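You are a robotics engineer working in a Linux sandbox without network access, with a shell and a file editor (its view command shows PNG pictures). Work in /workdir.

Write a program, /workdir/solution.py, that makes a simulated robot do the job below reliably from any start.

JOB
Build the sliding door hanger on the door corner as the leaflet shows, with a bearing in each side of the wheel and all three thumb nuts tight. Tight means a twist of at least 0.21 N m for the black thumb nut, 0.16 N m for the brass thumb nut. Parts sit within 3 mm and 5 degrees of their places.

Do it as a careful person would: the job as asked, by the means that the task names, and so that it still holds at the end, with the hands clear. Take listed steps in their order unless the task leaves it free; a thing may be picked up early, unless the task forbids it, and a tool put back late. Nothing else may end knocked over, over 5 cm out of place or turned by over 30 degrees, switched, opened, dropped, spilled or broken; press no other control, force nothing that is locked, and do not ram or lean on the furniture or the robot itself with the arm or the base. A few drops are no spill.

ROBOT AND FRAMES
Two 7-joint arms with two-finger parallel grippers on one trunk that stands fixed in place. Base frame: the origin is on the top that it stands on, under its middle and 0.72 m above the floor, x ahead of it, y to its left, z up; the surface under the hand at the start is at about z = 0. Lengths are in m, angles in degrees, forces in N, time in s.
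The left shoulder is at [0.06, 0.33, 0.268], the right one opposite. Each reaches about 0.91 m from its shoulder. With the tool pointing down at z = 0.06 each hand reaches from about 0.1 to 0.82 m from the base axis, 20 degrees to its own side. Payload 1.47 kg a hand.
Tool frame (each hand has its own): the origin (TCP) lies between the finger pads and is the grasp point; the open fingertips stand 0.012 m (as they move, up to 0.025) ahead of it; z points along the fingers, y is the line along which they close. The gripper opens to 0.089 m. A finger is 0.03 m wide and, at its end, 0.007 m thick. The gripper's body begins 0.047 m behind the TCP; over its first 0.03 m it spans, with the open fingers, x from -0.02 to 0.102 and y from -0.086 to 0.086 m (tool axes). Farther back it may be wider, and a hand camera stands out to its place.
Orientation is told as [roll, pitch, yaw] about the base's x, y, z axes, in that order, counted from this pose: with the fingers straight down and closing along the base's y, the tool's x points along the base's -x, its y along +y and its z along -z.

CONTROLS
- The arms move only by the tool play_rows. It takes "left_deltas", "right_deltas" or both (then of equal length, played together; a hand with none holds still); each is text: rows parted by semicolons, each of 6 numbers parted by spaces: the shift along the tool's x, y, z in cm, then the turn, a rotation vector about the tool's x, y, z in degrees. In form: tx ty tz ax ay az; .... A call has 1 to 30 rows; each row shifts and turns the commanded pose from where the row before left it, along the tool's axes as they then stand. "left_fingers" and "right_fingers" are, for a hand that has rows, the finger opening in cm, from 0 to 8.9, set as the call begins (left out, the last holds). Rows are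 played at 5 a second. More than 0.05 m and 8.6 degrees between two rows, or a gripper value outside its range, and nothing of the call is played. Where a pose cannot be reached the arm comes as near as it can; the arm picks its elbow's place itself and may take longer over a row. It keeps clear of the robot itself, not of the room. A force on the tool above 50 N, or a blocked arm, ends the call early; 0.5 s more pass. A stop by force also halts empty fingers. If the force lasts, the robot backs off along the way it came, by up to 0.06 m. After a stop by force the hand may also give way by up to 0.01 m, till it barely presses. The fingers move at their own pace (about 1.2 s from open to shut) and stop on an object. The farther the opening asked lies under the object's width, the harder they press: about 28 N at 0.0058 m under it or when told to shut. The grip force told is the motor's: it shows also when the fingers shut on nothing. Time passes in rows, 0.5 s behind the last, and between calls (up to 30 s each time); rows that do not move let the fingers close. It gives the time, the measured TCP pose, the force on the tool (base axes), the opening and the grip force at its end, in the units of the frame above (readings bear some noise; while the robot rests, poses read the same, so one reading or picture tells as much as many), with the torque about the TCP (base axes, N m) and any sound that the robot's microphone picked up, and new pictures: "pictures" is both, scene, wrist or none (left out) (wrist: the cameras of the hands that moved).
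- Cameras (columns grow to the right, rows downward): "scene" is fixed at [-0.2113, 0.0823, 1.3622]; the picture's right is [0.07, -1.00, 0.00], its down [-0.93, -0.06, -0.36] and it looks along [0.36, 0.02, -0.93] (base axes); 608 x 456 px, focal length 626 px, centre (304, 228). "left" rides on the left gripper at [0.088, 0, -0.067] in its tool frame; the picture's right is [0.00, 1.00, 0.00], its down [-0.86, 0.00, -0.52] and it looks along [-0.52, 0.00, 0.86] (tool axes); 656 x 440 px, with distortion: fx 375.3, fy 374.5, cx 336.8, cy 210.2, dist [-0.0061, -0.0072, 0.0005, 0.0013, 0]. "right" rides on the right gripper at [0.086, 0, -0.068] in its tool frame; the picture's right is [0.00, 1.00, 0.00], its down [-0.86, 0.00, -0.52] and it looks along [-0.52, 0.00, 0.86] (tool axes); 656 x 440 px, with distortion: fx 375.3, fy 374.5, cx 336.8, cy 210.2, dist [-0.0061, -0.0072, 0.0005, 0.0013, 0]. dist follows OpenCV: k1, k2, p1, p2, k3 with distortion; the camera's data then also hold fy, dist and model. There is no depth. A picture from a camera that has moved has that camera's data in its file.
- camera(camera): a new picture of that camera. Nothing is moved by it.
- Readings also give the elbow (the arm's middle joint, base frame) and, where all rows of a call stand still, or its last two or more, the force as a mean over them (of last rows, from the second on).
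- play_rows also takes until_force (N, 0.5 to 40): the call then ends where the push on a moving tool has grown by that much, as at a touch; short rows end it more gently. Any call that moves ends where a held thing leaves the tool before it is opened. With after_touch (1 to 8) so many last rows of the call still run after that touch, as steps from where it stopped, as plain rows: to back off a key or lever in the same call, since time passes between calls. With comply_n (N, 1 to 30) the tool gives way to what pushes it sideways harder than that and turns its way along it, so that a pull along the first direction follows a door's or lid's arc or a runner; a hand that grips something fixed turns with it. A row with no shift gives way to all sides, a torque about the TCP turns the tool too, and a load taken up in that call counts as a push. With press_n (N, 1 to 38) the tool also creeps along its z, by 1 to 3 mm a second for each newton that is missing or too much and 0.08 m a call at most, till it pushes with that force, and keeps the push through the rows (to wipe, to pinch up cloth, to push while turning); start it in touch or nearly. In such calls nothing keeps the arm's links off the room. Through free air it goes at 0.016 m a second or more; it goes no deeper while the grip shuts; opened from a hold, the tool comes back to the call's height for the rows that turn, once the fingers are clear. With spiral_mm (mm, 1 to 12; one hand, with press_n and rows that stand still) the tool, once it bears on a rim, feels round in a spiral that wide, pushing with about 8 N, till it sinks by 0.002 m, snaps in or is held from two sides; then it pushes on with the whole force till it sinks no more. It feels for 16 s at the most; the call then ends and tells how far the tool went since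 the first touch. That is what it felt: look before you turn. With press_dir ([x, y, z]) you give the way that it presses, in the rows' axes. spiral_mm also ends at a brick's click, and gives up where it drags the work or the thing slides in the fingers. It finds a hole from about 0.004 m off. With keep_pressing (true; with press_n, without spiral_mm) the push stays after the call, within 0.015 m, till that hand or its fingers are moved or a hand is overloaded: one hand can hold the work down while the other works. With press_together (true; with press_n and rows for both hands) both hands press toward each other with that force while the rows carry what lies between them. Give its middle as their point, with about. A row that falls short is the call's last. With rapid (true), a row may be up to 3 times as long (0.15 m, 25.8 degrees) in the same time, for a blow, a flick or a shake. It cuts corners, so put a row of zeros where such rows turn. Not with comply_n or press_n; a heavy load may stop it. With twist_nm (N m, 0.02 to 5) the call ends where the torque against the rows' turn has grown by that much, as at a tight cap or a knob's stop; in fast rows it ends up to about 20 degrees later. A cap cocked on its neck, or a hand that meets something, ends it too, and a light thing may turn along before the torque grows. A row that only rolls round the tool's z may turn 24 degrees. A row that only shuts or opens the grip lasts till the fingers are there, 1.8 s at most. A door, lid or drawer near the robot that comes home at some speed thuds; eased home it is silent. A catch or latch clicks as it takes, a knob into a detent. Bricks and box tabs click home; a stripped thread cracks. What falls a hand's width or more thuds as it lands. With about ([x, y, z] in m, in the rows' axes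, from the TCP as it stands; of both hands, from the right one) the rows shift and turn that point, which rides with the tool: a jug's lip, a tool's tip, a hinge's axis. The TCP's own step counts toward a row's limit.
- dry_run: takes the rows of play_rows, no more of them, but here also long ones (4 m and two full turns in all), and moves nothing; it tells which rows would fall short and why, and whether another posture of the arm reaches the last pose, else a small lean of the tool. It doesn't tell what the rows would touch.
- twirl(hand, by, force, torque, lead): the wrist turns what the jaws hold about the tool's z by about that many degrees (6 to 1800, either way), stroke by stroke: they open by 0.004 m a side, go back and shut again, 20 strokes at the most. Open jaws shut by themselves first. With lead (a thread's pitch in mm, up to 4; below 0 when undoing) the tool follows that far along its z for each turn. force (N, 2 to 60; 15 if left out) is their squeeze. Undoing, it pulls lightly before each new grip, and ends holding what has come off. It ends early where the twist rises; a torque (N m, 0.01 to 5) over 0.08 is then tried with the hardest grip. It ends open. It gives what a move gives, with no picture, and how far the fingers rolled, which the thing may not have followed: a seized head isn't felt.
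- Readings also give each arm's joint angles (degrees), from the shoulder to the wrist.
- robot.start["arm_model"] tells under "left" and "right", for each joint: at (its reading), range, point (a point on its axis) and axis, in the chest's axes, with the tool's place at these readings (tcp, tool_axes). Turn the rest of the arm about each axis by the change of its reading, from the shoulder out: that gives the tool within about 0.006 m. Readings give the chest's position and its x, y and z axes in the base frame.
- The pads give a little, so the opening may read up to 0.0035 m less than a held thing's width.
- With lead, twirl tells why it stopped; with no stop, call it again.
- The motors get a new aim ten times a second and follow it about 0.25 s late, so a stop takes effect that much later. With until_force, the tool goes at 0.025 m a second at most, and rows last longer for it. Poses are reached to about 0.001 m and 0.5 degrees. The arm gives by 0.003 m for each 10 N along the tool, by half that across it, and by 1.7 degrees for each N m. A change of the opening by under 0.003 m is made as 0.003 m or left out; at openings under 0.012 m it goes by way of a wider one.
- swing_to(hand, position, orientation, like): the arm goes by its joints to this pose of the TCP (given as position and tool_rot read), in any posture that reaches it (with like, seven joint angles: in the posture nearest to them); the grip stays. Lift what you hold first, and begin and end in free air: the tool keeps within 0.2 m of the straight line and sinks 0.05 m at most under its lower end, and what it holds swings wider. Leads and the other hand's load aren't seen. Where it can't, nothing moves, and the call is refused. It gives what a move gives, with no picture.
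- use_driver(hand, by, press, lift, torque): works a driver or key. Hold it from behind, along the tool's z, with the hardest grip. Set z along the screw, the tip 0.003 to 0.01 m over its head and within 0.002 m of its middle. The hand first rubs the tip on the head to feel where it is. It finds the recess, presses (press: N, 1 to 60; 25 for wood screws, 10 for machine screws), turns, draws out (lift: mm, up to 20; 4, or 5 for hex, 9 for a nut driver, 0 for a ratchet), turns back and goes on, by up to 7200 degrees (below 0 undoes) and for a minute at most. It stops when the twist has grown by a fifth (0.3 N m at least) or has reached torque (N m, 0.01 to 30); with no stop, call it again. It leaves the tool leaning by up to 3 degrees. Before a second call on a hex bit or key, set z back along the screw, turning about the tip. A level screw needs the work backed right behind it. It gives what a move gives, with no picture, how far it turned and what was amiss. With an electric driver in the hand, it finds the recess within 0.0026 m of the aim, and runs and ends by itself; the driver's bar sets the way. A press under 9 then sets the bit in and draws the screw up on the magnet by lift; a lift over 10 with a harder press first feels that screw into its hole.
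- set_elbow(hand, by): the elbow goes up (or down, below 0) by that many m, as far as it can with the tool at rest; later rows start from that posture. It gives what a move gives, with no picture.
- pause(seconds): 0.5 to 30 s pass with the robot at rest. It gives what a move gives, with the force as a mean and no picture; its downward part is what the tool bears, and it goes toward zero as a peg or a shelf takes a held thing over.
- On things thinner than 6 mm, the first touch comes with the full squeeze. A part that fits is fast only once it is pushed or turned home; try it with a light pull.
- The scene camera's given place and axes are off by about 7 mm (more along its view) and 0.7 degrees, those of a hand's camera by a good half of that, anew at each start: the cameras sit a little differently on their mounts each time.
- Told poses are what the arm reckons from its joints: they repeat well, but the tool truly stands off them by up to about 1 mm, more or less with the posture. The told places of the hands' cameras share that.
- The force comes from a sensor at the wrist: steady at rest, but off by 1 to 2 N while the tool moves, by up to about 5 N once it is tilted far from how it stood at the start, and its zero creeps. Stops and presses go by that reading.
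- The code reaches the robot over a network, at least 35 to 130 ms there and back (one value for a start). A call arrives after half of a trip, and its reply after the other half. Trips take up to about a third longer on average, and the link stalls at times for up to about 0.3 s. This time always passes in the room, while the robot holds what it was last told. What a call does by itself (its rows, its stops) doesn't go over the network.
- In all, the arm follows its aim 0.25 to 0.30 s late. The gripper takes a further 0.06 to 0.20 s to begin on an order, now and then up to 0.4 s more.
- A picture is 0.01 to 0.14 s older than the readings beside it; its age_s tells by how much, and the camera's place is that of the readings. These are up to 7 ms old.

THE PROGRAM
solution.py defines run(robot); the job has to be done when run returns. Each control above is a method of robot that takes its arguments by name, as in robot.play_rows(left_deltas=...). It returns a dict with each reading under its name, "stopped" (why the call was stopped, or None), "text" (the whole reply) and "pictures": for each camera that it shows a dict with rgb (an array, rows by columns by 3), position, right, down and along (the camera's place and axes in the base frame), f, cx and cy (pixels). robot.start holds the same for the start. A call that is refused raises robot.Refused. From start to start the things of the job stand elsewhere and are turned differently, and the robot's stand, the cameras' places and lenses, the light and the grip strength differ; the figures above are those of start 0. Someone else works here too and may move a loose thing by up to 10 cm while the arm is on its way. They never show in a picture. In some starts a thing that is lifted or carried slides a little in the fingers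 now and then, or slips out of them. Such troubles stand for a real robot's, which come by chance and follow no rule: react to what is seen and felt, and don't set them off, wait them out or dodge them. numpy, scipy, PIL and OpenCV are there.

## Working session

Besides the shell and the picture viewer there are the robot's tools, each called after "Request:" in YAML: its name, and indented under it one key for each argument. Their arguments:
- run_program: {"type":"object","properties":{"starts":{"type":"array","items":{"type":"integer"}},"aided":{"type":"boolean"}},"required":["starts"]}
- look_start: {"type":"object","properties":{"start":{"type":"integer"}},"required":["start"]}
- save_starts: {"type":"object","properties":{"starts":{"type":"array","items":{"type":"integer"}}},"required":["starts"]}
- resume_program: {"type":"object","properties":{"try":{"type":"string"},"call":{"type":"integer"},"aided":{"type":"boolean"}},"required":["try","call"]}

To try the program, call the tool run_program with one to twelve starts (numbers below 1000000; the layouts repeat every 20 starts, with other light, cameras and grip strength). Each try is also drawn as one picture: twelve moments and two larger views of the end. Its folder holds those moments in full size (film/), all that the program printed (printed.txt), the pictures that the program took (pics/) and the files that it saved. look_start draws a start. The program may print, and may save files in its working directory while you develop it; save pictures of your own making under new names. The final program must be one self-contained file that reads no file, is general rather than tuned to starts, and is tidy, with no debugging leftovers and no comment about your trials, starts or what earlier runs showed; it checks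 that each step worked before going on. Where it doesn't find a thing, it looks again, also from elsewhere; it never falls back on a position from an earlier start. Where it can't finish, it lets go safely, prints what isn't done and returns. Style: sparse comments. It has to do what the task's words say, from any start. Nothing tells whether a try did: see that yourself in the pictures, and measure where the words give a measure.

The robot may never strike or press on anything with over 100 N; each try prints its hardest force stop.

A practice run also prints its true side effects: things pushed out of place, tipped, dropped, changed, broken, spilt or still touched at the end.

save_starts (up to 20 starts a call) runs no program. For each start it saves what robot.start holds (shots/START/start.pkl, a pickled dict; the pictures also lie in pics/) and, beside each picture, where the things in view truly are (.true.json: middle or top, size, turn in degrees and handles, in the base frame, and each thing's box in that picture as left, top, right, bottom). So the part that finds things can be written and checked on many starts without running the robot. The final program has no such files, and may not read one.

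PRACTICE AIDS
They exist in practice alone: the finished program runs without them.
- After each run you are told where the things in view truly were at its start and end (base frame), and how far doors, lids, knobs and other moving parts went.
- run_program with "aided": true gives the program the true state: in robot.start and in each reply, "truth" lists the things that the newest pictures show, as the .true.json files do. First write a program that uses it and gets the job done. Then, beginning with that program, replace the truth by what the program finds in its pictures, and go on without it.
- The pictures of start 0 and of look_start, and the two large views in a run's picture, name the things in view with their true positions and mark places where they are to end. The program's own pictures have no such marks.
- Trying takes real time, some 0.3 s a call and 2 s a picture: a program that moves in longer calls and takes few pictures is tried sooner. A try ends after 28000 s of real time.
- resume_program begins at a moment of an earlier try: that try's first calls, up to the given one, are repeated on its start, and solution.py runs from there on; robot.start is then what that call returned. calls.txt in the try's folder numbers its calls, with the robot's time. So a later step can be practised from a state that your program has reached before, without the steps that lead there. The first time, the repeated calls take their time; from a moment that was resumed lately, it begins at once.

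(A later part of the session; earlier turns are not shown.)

Request:
run_program:
  starts: [272,273,274,275,276,277,278,279,289,309]

```text
start 272: the program ran to its end; ended at 1261 s after 451 calls; force stops 0; side effects: none; picture: runs/042_start272/film.png
truly, at the start (base frame, m): axle bolt middle [0.211, -0.355, 0.03], turned -74.0 degrees; ball bearing middle [0.382, -0.184, 0.004], turned 142.0 degrees; ball bearing middle [0.373, -0.258, 0.004], turned 13.0 degrees; grooved wheel middle [0.17, -0.168, 0.011], turned -161.0 degrees; steel spacer middle [0.245, -0.159, 0.005], turned -39.0 degrees; hanger strap middle [0.111, 0.068, 0.021], turned -97.0 degrees; black washer middle [0.308, 0.427, 0.024], turned -91.0 degrees; black washer middle [0.306, 0.367, 0.024], turned -91.0 degrees; brass washer middle [0.305, 0.307, 0.024], turned -91.0 degrees; black thumb nut middle [0.464, 0.242, 0.006], turned 120.0 degrees; black thumb nut middle [0.273, 0.515, 0.006], turned -162.0 degrees; brass thumb nut middle [0.102, 0.232, 0.006], turned 72.0 degrees; leaflet middle [0.572, -0.029, 0.133], turned -87.0 degrees; washer board middle [0.346, 0.366, 0.014], turned -91.0 degrees; strap rest middle [0.111, 0.067, 0.009], turned -97.0 degrees
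truly, at the end (base frame, m): axle bolt middle [0.3, -0.025, 0.044], turned -94.0 degrees; ball bearing middle [0.3, -0.025, 0.038], turned 1.0 degrees; grooved wheel middle [0.301, -0.024, 0.031], turned -89.0 degrees; steel spacer middle [0.3, -0.025, 0.047], turned -89.0 degrees; hanger strap middle [0.301, 0.072, 0.056], turned -90.0 degrees; black washer middle [0.3, 0.09, 0.059], turned -121.0 degrees; black washer middle [0.3, 0.17, 0.059], turned -110.0 degrees; brass washer middle [0.3, -0.025, 0.06], turned -91.0 degrees; black thumb nut middle [0.3, 0.17, 0.067], turned 17.0 degrees; black thumb nut middle [0.3, 0.09, 0.067], turned 142.0 degrees; brass thumb nut middle [0.3, -0.025, 0.067], turned 98.0 degrees; washer board middle [0.346, 0.366, 0.014], turned -91.0 degrees; tape measure middle [0.63, 0.55, 0.033], turned -101.0 degrees; spring clamp middle [0.652, -0.389, 0.012], turned -83.0 degrees; spring clamp middle [0.651, -0.814, 0.012], turned -98.0 degrees

start 273: the program ran to its end; ended at 1155 s after 395 calls; force stops 0; side effects: none; picture: runs/042_start273/film.png
truly, at the start (base frame, m): axle bolt middle [0.21, -0.277, 0.03], turned -120.0 degrees; ball bearing middle [0.292, -0.44, 0.004], turned -48.0 degrees; ball bearing middle [0.473, -0.232, 0.004], turned 165.0 degrees; grooved wheel middle [0.388, -0.296, 0.011], turned -7.0 degrees; steel spacer middle [0.297, -0.302, 0.005], turned -111.0 degrees; hanger strap middle [0.219, -0.068, 0.021], turned -93.0 degrees; black washer middle [0.293, 0.357, 0.024], turned -93.0 degrees; black washer middle [0.29, 0.298, 0.024], turned -93.0 degrees; brass washer middle [0.287, 0.238, 0.024], turned -93.0 degrees; black thumb nut middle [0.485, 0.313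, 0.006], turned -81.0 degrees; black thumb nut middle [0.176, 0.17, 0.006], turned -63.0 degrees; brass thumb nut middle [0.154, 0.236, 0.006], turned 133.0 degrees; washer board middle [0.33, 0.296, 0.014], turned -93.0 degrees; strap rest middle [0.219, -0.068, 0.009], turned -93.0 degrees; leaflet middle [0.625, 0.037, 0.133], turned -86.0 degrees
truly, at the end (base frame, m): axle bolt middle [0.35, -0.125, 0.044], turned -153.0 degrees; ball bearing middle [0.35, -0.125, 0.038], turned 145.0 degrees; grooved wheel middle [0.35, -0.125, 0.031], turned -10.0 degrees; hanger strap middle [0.35, -0.027, 0.056], turned -90.0 degrees; black washer middle [0.35, -0.01, 0.059], turned -110.0 degrees; black washer middle [0.35, 0.07, 0.059], turned -97.0 degrees; brass washer middle [0.35, -0.125, 0.06], turned -83.0 degrees; black thumb nut middle [0.35, 0.07, 0.067], turned -95.0 degrees; black thumb nut middle [0.35, -0.01, 0.067], turned -150.0 degrees; brass thumb nut middle [0.35, -0.125, 0.067], turned 162.0 degrees; washer board middle [0.33, 0.296, 0.014], turned -93.0 degrees; tape measure middle [0.68, 0.45, 0.033], turned -101.0 degrees; spring clamp middle [0.702, -0.489, 0.012], turned -83.0 degrees

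start 274: the program ran to its end; ended at 1544 s after 562 calls; force stops 0; side effects: none; picture: runs/042_start274/film.png
truly, at the start (base frame, m): ball bearing middle [0.255, -0.308, 0.004], turned -144.0 degrees; ball bearing middle [0.481, -0.303, 0.004], turned 117.0 degrees; grooved wheel middle [0.148, -0.26, 0.011], turned 157.0 degrees; steel spacer middle [0.338, -0.314, 0.005], turned -45.0 degrees; hanger strap middle [0.166, 0.011, 0.021], turned -97.0 degrees; black washer middle [0.26, 0.34, 0.024], turned -90.0 degrees; black washer middle [0.26, 0.28, 0.024], turned -90.0 degrees; brass washer middle [0.26, 0.22, 0.024], turned -90.0 degrees; black thumb nut middle [0.289, 0.459, 0.006], turned -103.0 degrees; black thumb nut middle [0.413, 0.275, 0.006], turned -63.0 degrees; brass thumb nut middle [0.049, 0.103, 0.006], turned 77.0 degrees; washer board middle [0.3, 0.28, 0.014], turned -90.0 degrees; leaflet middle [0.568, 0.069, 0.133], turned -92.0 degrees; tape measure middle [0.63, 0.45, 0.033], turned -101.0 degrees; strap rest middle [0.166, 0.011, 0.009], turned -97.0 degrees
truly, at the end (base frame, m): axle bolt middle [0.3, -0.125, 0.044], turned -153.0 degrees; ball bearing middle [0.3, -0.125, 0.038], turned 118.0 degrees; grooved wheel middle [0.3, -0.125, 0.031], turned 124.0 degrees; hanger strap middle [0.3, -0.028, 0.056], turned -90.0 degrees; black washer middle [0.301, -0.01, 0.059], turned -53.0 degrees; black washer middle [0.3, 0.07, 0.059], turned -153.0 degrees; brass washer middle [0.3, -0.125, 0.06], turned -60.0 degrees; black thumb nut middle [0.3, 0.07, 0.067], turned -142.0 degrees; black thumb nut middle [0.3, -0.01, 0.067], turned -5.0 degrees; brass thumb nut middle [0.3, -0.125, 0.067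], turned 165.0 degrees; tape measure middle [0.63, 0.45, 0.033], turned -101.0 degrees; spring clamp middle [0.652, -0.489, 0.012], turned -83.0 degrees; washer board middle [0.3, 0.28, 0.014], turned -90.0 degrees

start 275: the program ran to its end; ended at 1040 s after 339 calls; force stops 0; side effects: none; picture: runs/042_start275/film.png
truly, at the start (base frame, m): axle bolt middle [0.388, -0.326, 0.03], turned 161.0 degrees; ball bearing middle [0.436, -0.364, 0.004], turned 174.0 degrees; ball bearing middle [0.279, -0.229, 0.004], turned 42.0 degrees; grooved wheel middle [0.341, -0.411, 0.011], turned 137.0 degrees; steel spacer middle [0.365, -0.24, 0.005], turned 50.0 degrees; hanger strap middle [0.168, 0.019, 0.021], turned -79.0 degrees; black washer middle [0.304, 0.369, 0.024], turned -95.0 degrees; black washer middle [0.299, 0.31, 0.024], turned -95.0 degrees; brass washer middle [0.294, 0.25, 0.024], turned -95.0 degrees; black thumb nut middle [0.36, 0.27, 0.018], turned 152.0 degrees; black thumb nut middle [0.505, 0.366, 0.006], turned 130.0 degrees; brass thumb nut middle [0.169, 0.26, 0.006], turned -49.0 degrees; leaflet middle [0.611, 0.094, 0.133], turned -80.0 degrees; washer board middle [0.339, 0.306, 0.014], turned -95.0 degrees; strap rest middle [0.168, 0.018, 0.009], turned -79.0 degrees
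truly, at the end (base frame, m): axle bolt middle [0.35, -0.125, 0.044], turned 146.0 degrees; ball bearing middle [0.35, -0.125, 0.038], turned -178.0 degrees; grooved wheel middle [0.351, -0.125, 0.031], turned 149.0 degrees; hanger strap middle [0.35, -0.028, 0.056], turned -90.0 degrees; black washer middle [0.35, -0.01, 0.059], turned -110.0 degrees; black washer middle [0.351, 0.07, 0.059], turned -95.0 degrees; brass washer middle [0.35, -0.125, 0.06], turned -80.0 degrees; black thumb nut middle [0.35, -0.01, 0.067], turned 140.0 degrees; black thumb nut middle [0.35, 0.07, 0.067], turned 25.0 degrees; brass thumb nut middle [0.35, -0.125, 0.067], turned -59.0 degrees; washer board middle [0.339, 0.306, 0.014], turned -95.0 degrees

start 276: the program ran to its end; ended at 1117 s after 368 calls; force stops 0; side effects: none; picture: runs/042_start276/film.png
truly, at the start (base frame, m): axle bolt middle [0.308, -0.229, 0.03], turned -73.0 degrees; ball bearing middle [0.203, -0.223, 0.004], turned 2.0 degrees; ball bearing middle [0.227, -0.325, 0.004], turned 83.0 degrees; grooved wheel middle [0.364, -0.306, 0.011], turned -104.0 degrees; steel spacer middle [0.402, -0.453, 0.005], turned 81.0 degrees; hanger strap middle [0.136, -0.001, 0.021], turned -90.0 degrees; black washer middle [0.286, 0.345, 0.024], turned -93.0 degrees; black washer middle [0.283, 0.285, 0.024], turned -93.0 degrees; brass washer middle [0.28, 0.225, 0.024], turned -93.0 degrees; black thumb nut middle [0.192, 0.19, 0.006], turned 7.0 degrees; black thumb nut middle [0.506, 0.268, 0.006], turned 150.0 degrees; brass thumb nut middle [0.342, 0.334, 0.018], turned 69.0 degrees; washer board middle [0.323, 0.283, 0.014], turned -93.0 degrees; leaflet middle [0.622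, -0.082, 0.133], turned -89.0 degrees; strap rest middle [0.136, -0.001, 0.009], turned -90.0 degrees
truly, at the end (base frame, m): axle bolt middle [0.3, -0.125, 0.044], turned -93.0 degrees; ball bearing middle [0.3, -0.125, 0.038], turned 13.0 degrees; grooved wheel middle [0.3, -0.125, 0.031], turned -107.0 degrees; hanger strap middle [0.3, -0.027, 0.056], turned -90.0 degrees; black washer middle [0.3, -0.01, 0.059], turned -110.0 degrees; black washer middle [0.3, 0.07, 0.059], turned -91.0 degrees; brass washer middle [0.3, -0.125, 0.06], turned -85.0 degrees; black thumb nut middle [0.3, -0.01, 0.067], turned -81.0 degrees; black thumb nut middle [0.3, 0.07, 0.067], turned 139.0 degrees; brass thumb nut middle [0.3, -0.125, 0.067], turned 69.0 degrees; tape measure middle [0.63, 0.45, 0.033], turned -101.0 degrees; spring clamp middle [0.652, -0.489, 0.012], turned -83.0 degrees; washer board middle [0.323, 0.283, 0.014], turned -93.0 degrees

start 277: the program ran to its end; ended at 1066 s after 341 calls; force stops 0; side effects: none; picture: runs/042_start277/film.png
truly, at the start (base frame, m): axle bolt middle [0.39, -0.448, 0.03], turned 140.0 degrees; ball bearing middle [0.182, -0.38, 0.004], turned -122.0 degrees; ball bearing middle [0.494, -0.294, 0.004], turned -148.0 degrees; grooved wheel middle [0.394, -0.324, 0.011], turned 122.0 degrees; steel spacer middle [0.538, -0.204, 0.005], turned -91.0 degrees; hanger strap middle [0.273, -0.158, 0.021], turned -85.0 degrees; black washer middle [0.322, 0.327, 0.024], turned -79.0 degrees; black washer middle [0.334, 0.268, 0.024], turned -79.0 degrees; brass washer middle [0.345, 0.209, 0.024], turned -79.0 degrees; black thumb nut middle [0.182, 0.121, 0.006], turned -149.0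 degrees; black thumb nut middle [0.572, 0.116, 0.006], turned -8.0 degrees; brass thumb nut middle [0.389, 0.246, 0.018], turned 61.0 degrees; leaflet middle [0.669, -0.152, 0.133], turned -91.0 degrees; strap rest middle [0.273, -0.159, 0.009], turned -85.0 degrees; spring clamp middle [0.752, -0.538, 0.012], turned -83.0 degrees; washer board middle [0.373, 0.275, 0.014], turned -79.0 degrees
truly, at the end (base frame, m): axle bolt middle [0.4, -0.175, 0.044], turned 146.0 degrees; ball bearing middle [0.4, -0.175, 0.038], turned 160.0 degrees; grooved wheel middle [0.4, -0.175, 0.031], turned 119.0 degrees; hanger strap middle [0.401, -0.077, 0.056], turned -90.0 degrees; black washer middle [0.4, -0.06, 0.059], turned -76.0 degrees; black washer middle [0.4, 0.02, 0.059], turned -64.0 degrees; brass washer middle [0.4, -0.175, 0.06], turned -64.0 degrees; black thumb nut middle [0.4, -0.06, 0.067], turned -101.0 degrees; black thumb nut middle [0.4, 0.02, 0.067], turned -127.0 degrees; brass thumb nut middle [0.4, -0.175, 0.067], turned 73.0 degrees; washer board middle [0.373, 0.275, 0.014], turned -79.0 degrees; spring clamp middle [0.752, -0.538, 0.012], turned -83.0 degrees

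start 278: the program ran to its end; ended at 715 s after 404 calls; force stops 0; side effects: none; picture: runs/042_start278/film.png
truly, at the start (base frame, m): axle bolt middle [0.369, -0.338, 0.03], turned -106.0 degrees; ball bearing middle [0.409, -0.424, 0.004], turned 163.0 degrees; ball bearing middle [0.464, -0.498, 0.004], turned 61.0 degrees; grooved wheel middle [0.294, -0.331, 0.011], turned -133.0 degrees; steel spacer middle [0.168, -0.375, 0.005], turned -116.0 degrees; hanger strap middle [0.176, -0.211, 0.021], turned -82.0 degrees; black washer middle [0.257, 0.259, 0.024], turned -63.0 degrees; black washer middle [0.284, 0.205, 0.024], turned -63.0 degrees; brass washer middle [0.311, 0.151, 0.024], turned -63.0 degrees; black thumb nut middle [0.299, 0.311, 0.018], turned 74.0 degrees; black thumb nut middle [0.534, 0.167, 0.006], turned 127.0 degrees; brass thumb nut middle [0.4, 0.076, 0.006], turned -176.0 degrees; leaflet middle [0.602, -0.238, 0.133], turned -102.0 degrees; washer board middle [0.32, 0.223, 0.014], turned -63.0 degrees; strap rest middle [0.176, -0.211, 0.009], turned -82.0 degrees
truly, at the end (base frame, m): axle bolt middle [0.35, -0.225, 0.044], turned -90.0 degrees; ball bearing middle [0.35, -0.225, 0.038], turned 130.0 degrees; grooved wheel middle [0.351, -0.224, 0.031], turned -73.0 degrees; hanger strap middle [0.351, -0.127, 0.056], turned -90.0 degrees; black washer middle [0.257, 0.259, 0.024], turned -63.0 degrees; black washer middle [0.284, 0.205, 0.024], turned -63.0 degrees; brass washer middle [0.35, -0.225, 0.06], turned -32.0 degrees; black thumb nut middle [0.299, 0.311, 0.018], turned 74.0 degrees; black thumb nut middle [0.534, 0.167, 0.006], turned 127.0 degrees; brass thumb nut middle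 [0.4, 0.076, 0.006], turned -176.0 degrees; spring clamp middle [0.702, -0.588, 0.012], turned -83.0 degrees; leaflet middle [0.602, -0.238, 0.133], turned -102.0 degrees; tape measure middle [0.68, 0.35, 0.033], turned -101.0 degrees; washer board middle [0.32, 0.223, 0.014], turned -63.0 degrees

start 279: the program ran to its end; ended at 1162 s after 417 calls; force stops 0; side effects: none; picture: runs/042_start279/film.png
truly, at the start (base frame, m): axle bolt middle [0.337, -0.339, 0.03], turned 113.0 degrees; ball bearing middle [0.289, -0.392, 0.004], turned -112.0 degrees; ball bearing middle [0.273, -0.241, 0.004], turned 6.0 degrees; grooved wheel middle [0.599, -0.262, 0.011], turned 90.0 degrees; steel spacer middle [0.366, -0.185, 0.005], turned 41.0 degrees; hanger strap middle [0.223, 0.028, 0.021], turned -87.0 degrees; black washer middle [0.336, 0.389, 0.024], turned -90.0 degrees; black washer middle [0.335, 0.329, 0.024], turned -90.0 degrees; brass washer middle [0.335, 0.269, 0.024], turned -90.0 degrees; black thumb nut middle [0.176, 0.326, 0.006], turned 103.0 degrees; black thumb nut middle [0.574, 0.02, 0.006], turned 121.0 degrees; brass thumb nut middle [0.516, 0.478, 0.006], turned 162.0 degrees; washer board middle [0.375, 0.329, 0.014], turned -90.0 degrees; strap rest middle [0.223, 0.027, 0.009], turned -87.0 degrees; leaflet middle [0.714, 0.056, 0.133], turned -90.0 degrees
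truly, at the end (base frame, m): axle bolt middle [0.4, -0.075, 0.044], turned 146.0 degrees; grooved wheel middle [0.4, -0.075, 0.031], turned 86.0 degrees; hanger strap middle [0.4, 0.023, 0.056], turned -90.0 degrees; black washer middle [0.4, 0.12, 0.059], turned -107.0 degrees; black washer middle [0.401, 0.04, 0.059], turned -90.0 degrees; brass washer middle [0.4, -0.074, 0.06], turned -92.0 degrees; black thumb nut middle [0.4, 0.04, 0.067], turned 89.0 degrees; black thumb nut middle [0.4, 0.12, 0.067], turned -121.0 degrees; brass thumb nut middle [0.4, -0.075, 0.067], turned 128.0 degrees; washer board middle [0.375, 0.329, 0.014], turned -90.0 degrees; tape measure middle [0.73, 0.5, 0.033], turned -101.0 degrees

start 289: the program ran to its end; ended at 1233 s after 424 calls; force stops 0; side effects: none; picture: runs/042_start289/film.png
truly, at the start (base frame, m): axle bolt middle [0.099, -0.22, 0.03], turned -177.0 degrees; ball bearing middle [0.508, -0.11, 0.004], turned 70.0 degrees; ball bearing middle [0.366, -0.274, 0.004], turned -5.0 degrees; grooved wheel middle [0.316, -0.393, 0.011], turned -106.0 degrees; steel spacer middle [0.49, -0.277, 0.005], turned -30.0 degrees; hanger strap middle [0.213, -0.064, 0.021], turned -83.0 degrees; black washer middle [0.298, 0.331, 0.024], turned -88.0 degrees; black washer middle [0.3, 0.271, 0.024], turned -88.0 degrees; brass washer middle [0.302, 0.211, 0.024], turned -88.0 degrees; black thumb nut middle [0.166, 0.143, 0.006], turned -172.0 degrees; black thumb nut middle [0.154, 0.349, 0.006], turned -23.0 degrees; brass thumb nut middle [0.486, 0.307, 0.006], turned 75.0 degrees; leaflet middle [0.651, 0.002, 0.133], turned -91.0 degrees; washer board middle [0.34, 0.272, 0.014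], turned -88.0 degrees; spring clamp middle [0.702, -0.488, 0.012], turned -83.0 degrees; strap rest middle [0.213, -0.064, 0.009], turned -83.0 degrees
truly, at the end (base frame, m): axle bolt middle [0.35, -0.125, 0.044], turned 146.0 degrees; ball bearing middle [0.35, -0.125, 0.038], turned -84.0 degrees; grooved wheel middle [0.35, -0.125, 0.031], turned -146.0 degrees; hanger strap middle [0.35, -0.027, 0.056], turned -90.0 degrees; black washer middle [0.35, -0.01, 0.059], turned -87.0 degrees; black washer middle [0.35, 0.07, 0.059], turned -75.0 degrees; brass washer middle [0.35, -0.124, 0.06], turned -74.0 degrees; black thumb nut middle [0.35, 0.07, 0.067], turned 69.0 degrees; black thumb nut middle [0.35, -0.01, 0.067], turned -52.0 degrees; brass thumb nut middle [0.35, -0.125, 0.067], turned 80.0 degrees; washer board middle [0.34, 0.272, 0.014], turned -88.0 degrees; tape measure middle [0.68, 0.45, 0.033], turned -101.0 degrees; spring clamp middle [0.702, -0.488, 0.012], turned -83.0 degrees

start 309: the program ran to its end; ended at 1219 s after 438 calls; force stops 0; side effects: none; picture: runs/042_start309/film.png
truly, at the start (base frame, m): axle bolt middle [0.099, -0.22, 0.03], turned -177.0 degrees; ball bearing middle [0.508, -0.11, 0.004], turned 70.0 degrees; ball bearing middle [0.366, -0.274, 0.004], turned -5.0 degrees; grooved wheel middle [0.316, -0.393, 0.011], turned -106.0 degrees; steel spacer middle [0.49, -0.277, 0.005], turned -30.0 degrees; hanger strap middle [0.213, -0.064, 0.021], turned -83.0 degrees; black washer middle [0.298, 0.331, 0.024], turned -88.0 degrees; black washer middle [0.3, 0.271, 0.024], turned -88.0 degrees; brass washer middle [0.302, 0.211, 0.024], turned -88.0 degrees; black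 thumb nut middle [0.166, 0.143, 0.006], turned -172.0 degrees; black thumb nut middle [0.154, 0.349, 0.006], turned -23.0 degrees; brass thumb nut middle [0.486, 0.307, 0.006], turned 75.0 degrees; leaflet middle [0.651, 0.002, 0.133], turned -91.0 degrees; washer board middle [0.34, 0.272, 0.014], turned -88.0 degrees; strap rest middle [0.213, -0.064, 0.009], turned -83.0 degrees
truly, at the end (base frame, m): axle bolt middle [0.35, -0.125, 0.044], turned 146.0 degrees; ball bearing middle [0.35, -0.125, 0.038], turned -93.0 degrees; grooved wheel middle [0.35, -0.125, 0.031], turned -80.0 degrees; hanger strap middle [0.35, -0.028, 0.056], turned -90.0 degrees; black washer middle [0.35, -0.01, 0.059], turned -88.0 degrees; black washer middle [0.35, 0.07, 0.059], turned -74.0 degrees; brass washer middle [0.35, -0.125, 0.06], turned -73.0 degrees; black thumb nut middle [0.35, -0.01, 0.067], turned 93.0 degrees; black thumb nut middle [0.35, 0.07, 0.067], turned -54.0 degrees; brass thumb nut middle [0.35, -0.125, 0.067], turned 69.0 degrees; washer board middle [0.34, 0.272, 0.014], turned -88.0 degrees; tape measure middle [0.68, 0.45, 0.033], turned -101.0 degrees; spring clamp middle [0.702, -0.488, 0.012], turned -83.0 degrees
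```

```bash
cd /workdir; grep -E "SETBACK|Stopped|seated" runs/042_start278/log.txt | cut -c1-250 | tail -40; tail -30 runs/042_start278/log.txt | cut -c1-250; cat runs/042_start278/printed.txt | tail
```

```text
89 157 seated axle bolt v89 score 0.62 moved [-0.3, -0.6, -1.5] tilt 0.0 
108 191 seated bearing v108 score 0.60 moved [0.1, 0.1, 1.3] tilt 0.0 
129 230 seated wheel v129 score 0.49 moved [0.3, 0.2, -0.8] tilt 0.0 
149 266 seated bearing v149 score 0.60 moved [0.3, -0.1, 0.7] tilt 0.0 
185 325 seated spacer v185 score 0.56 moved [0.3, 0.2, -0.5] tilt 0.0 
204 357 seated strap v204 score 0.66 moved [0.4, 0.1, 0.1] tilt 0.0 
226 398 seated brass washer v226 score 0.62 moved [-0.2, -0.3, 3.0] tilt 0.0 
228 400 seated brass washer v228 score 0.66 moved [0.1, -0.7, 3.1] tilt 0.0 
230 404 seated brass washer v230 score 0.70 moved [-0.3, 0.2, 3.4] tilt 0.0 
232 408 seated brass washer v232 score 0.65 moved [-0.3, -0.7, 3.0] tilt 0.0 
232 408 SETBACK brass washer it is not seen at its place
237 422 seated brass washer v237 score 0.63 moved [-0.1, -1.4, 3.1] tilt 0.0 
239 424 seated brass washer v239 score 0.64 moved [-0.0, -1.2, 3.6] tilt 0.0 
241 427 seated brass washer v241 score 0.73 moved [0.1, -0.6, 3.5] tilt 0.0 
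243 432 seated brass washer v243 score 0.67 moved [-0.4, -1.5, 2.6] tilt 0.0 
243 432 SETBACK brass washer it is not seen at its place
402 694 PRINT Stopped: no brass washer was found. Not fitted: brass washer, black washer, black washer, black thumb nut, black thumb nut, brass thumb nut.
358 619  cmd l play_rows {'left_deltas': 7} [0.2199 0.0392 0.3000] [0.4, 0.1, -121.2] F [-0.2, -0.2, -0.1] o 0.0885 0.0000 j [-12, -54, 48, 129, 37, 92, 82]  
360 623  cmd l play_rows {'left_deltas': 19} [0.3882 0.5592 0.2479] [0.4, -0.3, -145.1] F [-0.3, -0.4, 0.2] o 0.0885 0.1000 j [-46, -14, 10, 128, 3, 66, -2]  
361 624  cmd l swing_to {'position': 1, 'orientation': 1, 'like': 1} [0.3868 0.5594 0.2497] [0.0, 0.0, -145.1] F [-0.1, -0.1, 0.4] o 0.0885 0.0000 j [-35, -14, 0, 128, 0, 66, 0]  
362 630  cmd r play_rows {'right_deltas': 22, 'right_fingers': 8.9} [0.2200 -0.5804 0.2997] [-0.1, 0.0, 2.8] F [-0.3, 0.6, 0.4] o 0.0888 0.0000 j [-66, -36, 6, 137, 4, 79, 116]  
364 632  cmd r play_rows {'right_deltas': 7} [0.2199 -0.5806 0.2997] [-0.4, 0.0, 122.9] F [-0.1, 0.7, 0.8] o 0.0888 0.0000 j [-36, -38, -16, 137, -10, 80, 10]  
366 634  cmd r play_rows {'right_deltas': 7} [0.2201 -0.5803 0.2996] [-0.5, -0.2, -117.6] F [-0.5, 0.5, 0.5] o 0.0885 0.1000 j [-5, -47, -36, 135, -26, 87, -92]  
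368 641  cmd r play_rows {'right_deltas': 30, 'right_fingers': 8.9} [0.4800 -0.5199 0.3001] [0.0, 0.1, 35.8] F [-0.5, 0.5, 0.4] o 0.0888 0.0000 j [-22, -4, -2, 109, 0, 74, 120]  
369 641  cmd r play_rows {'right_deltas': 1, 'right_fingers': 8.9} [0.4798 -0.5201 0.3001] [0.0, 0.0, 35.8] F [-0.4, 0.6, 0.5] o 0.0885 0.0000 j [-22, -4, -2, 109, 0, 74, 120]  
371 644  cmd r play_rows {'right_deltas': 7} [0.4799 -0.5201 0.2995] [-0.2, -0.1, 155.5] F [-0.4, 0.9, 0.4] o 0.0885 0.1000 j [-18, -4, -6, 109, 0, 74, 0]  
373 646  cmd r play_rows {'right_deltas': 7} [0.4799 -0.5200 0.3005] [-0.1, 0.0, -84.3] F [-0.6, 0.7, 0.5] o 0.0885 0.1000 j [-14, -4, -10, 109, -1, 75, -120]  
375 652  cmd r play_rows {'right_deltas': 30, 'right_fingers': 8.9} [0.5005 -0.2801 0.3001] [0.0, 0.2, 66.2] F [-0.6, 0.5, 0.5] o 0.0888 0.0000 j [-8, -7, 14, 113, 2, 74, 119]  
376 653  cmd r play_rows {'right_deltas': 1, 'right_fingers': 8.9} [0.5005 -0.2801 0.3002] [0.0, 0.2, 66.3] F [-0.5, 0.6, 0.5] o 0.0885 0.1000 j [-8, -7, 14, 113, 2, 74, 119]  
378 655  cmd r play_rows {'right_deltas': 7} [0.5003 -0.2797 0.2991] [-0.3, 0.2, -173.3] F [-0.4, 0.5, 0.4] o 0.0885 0.0000 j [-1, -7, 7, 113, 1, 74, -1]  
380 658  cmd r play_rows {'right_deltas': 7} [0.5008 -0.2805 0.2997] [-0.2, 0.1, -53.2] F [-0.6, 0.7, 0.6] o 0.0888 0.1000 j [6, -7, 0, 113, 0, 74, -120]  
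382 664  cmd r play_rows {'right_deltas': 30, 'right_fingers': 8.9} [0.3003 -0.2774 0.2991] [-0.3, 0.0, 94.7] F [-0.4, 0.3, 0.4] o 0.0885 0.1000 j [-30, -56, 27, 142, 22, 90, 71]  
383 666  cmd r play_rows {'right_deltas': 5, 'right_fingers': 8.9} [0.2796 -0.2792 0.3004] [0.0, -0.1, 72.8] F [-0.6, 0.5, 0.2] o 0.0885 0.1000 j [-35, -62, 28, 144, 24, 95, 88]  
385 668  cmd r play_rows {'right_deltas': 7} [0.2798 -0.2796 0.3002] [0.0, -0.4, -166.9] F [-0.5, 0.6, 0.4] o 0.0885 0.1000 j [2, -52, 7, 145, 5, 87, -7]  
387 670  cmd r play_rows {'right_deltas': 7} [0.2798 -0.2796 0.3003] [0.0, -0.3, -47.2] F [-0.3, 0.3, 0.4] o 0.0885 0.0000 j [40, -55, -16, 145, -14, 89, -102]  
389 677  cmd r play_rows {'right_deltas': 30, 'right_fingers': 8.9} [0.4606 -0.0398 0.2994] [0.1, 0.3, 95.7] F [-0.4, 0.4, 0.4] o 0.0885 0.1000 j [13, 3, 24, 101, -2, 76, 122]  
390 678  cmd r play_rows {'right_deltas': 2, 'right_fingers': 8.9} [0.4597 -0.0401 0.3006] [-0.1, -0.2, 95.8] F [-0.7, 0.4, 0.3] o 0.0885 0.0000 j [13, 3, 24, 102, -1, 75, 121]  
392 680  cmd r play_rows {'right_deltas': 7} [0.4599 -0.0401 0.3001] [0.0, -0.2, -143.7] F [-0.4, 0.5, 0.2] o 0.0888 0.1000 j [11, 3, 26, 102, -1, 76, 1]  
394 682  cmd r play_rows {'right_deltas': 7} [0.4599 -0.0402 0.3002] [0.1, -0.2, -24.0] F [-0.8, 0.2, 0.4] o 0.0885 0.1000 j [9, 3, 28, 102, -2, 75, -119]  
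396 689  cmd r play_rows {'right_deltas': 30, 'right_fingers': 8.9} [0.2199 -0.0392 0.3004] [-0.2, 0.0, 121.0] F [-0.6, 0.4, 0.4] o 0.0885 0.1000 j [-4, -48, 46, 130, 32, 88, 88]  
397 690  cmd r play_rows {'right_deltas': 2, 'right_fingers': 8.9} [0.2198 -0.0400 0.2993] [-0.2, -0.1, 121.2] F [-0.6, 0.4, 0.3] o 0.0885 0.1000 j [-4, -48, 45, 130, 32, 88, 88]  
399 692  cmd r play_rows {'right_deltas': 7} [0.2198 -0.0395 0.2994] [-0.2, -0.4, -119.1] F [-0.6, 0.5, 0.1] o 0.0885 0.0000 j [25, -33, 28, 131, 15, 80, -15]  
401 694  cmd r play_rows {'right_deltas': 7} [0.2203 -0.0396 0.2995] [0.0, -0.4, 1.5] F [-0.9, 0.4, 0.4] o 0.0885 0.0000 j [51, -30, 8, 132, 4, 77, -124]  
402 694 stock [('black thumb nut', [0.298, 0.312, 0.019], 0, 0.65), ('black washer', [0.257, 0.26, 0.025], 0, 0.64), ('black thumb nut', [0.533, 0.168, 0.007], 0, 0.6), ('black washer', [0.284, 0.206, 0.024], 0, 0.6), ('brass thumb nut', [0.399, 0.07
402 694 PRINT Stopped: no brass washer was found. Not fitted: brass washer, black washer, black washer, black thumb nut, black thumb nut, brass thumb nut.
403 714  cmd r play_rows {'right_deltas': 30, 'right_fingers': 8.9} [0.3843 -0.5608 0.2526] [0.2, -0.2, 144.6] F [-0.9, 0.6, 0.3] o 0.0885 0.0000 j [-16, -15, -18, 128, -5, 67, 4]  
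404 715  cmd r play_rows {'right_deltas': 2, 'right_fingers': 8.9} [0.3881 -0.5592 0.2503] [0.0, 0.3, 145.1] F [-0.6, 0.4, 0.4] o 0.0885 0.0000 j [-16, -15, -18, 128, -5, 66, 4]  
```

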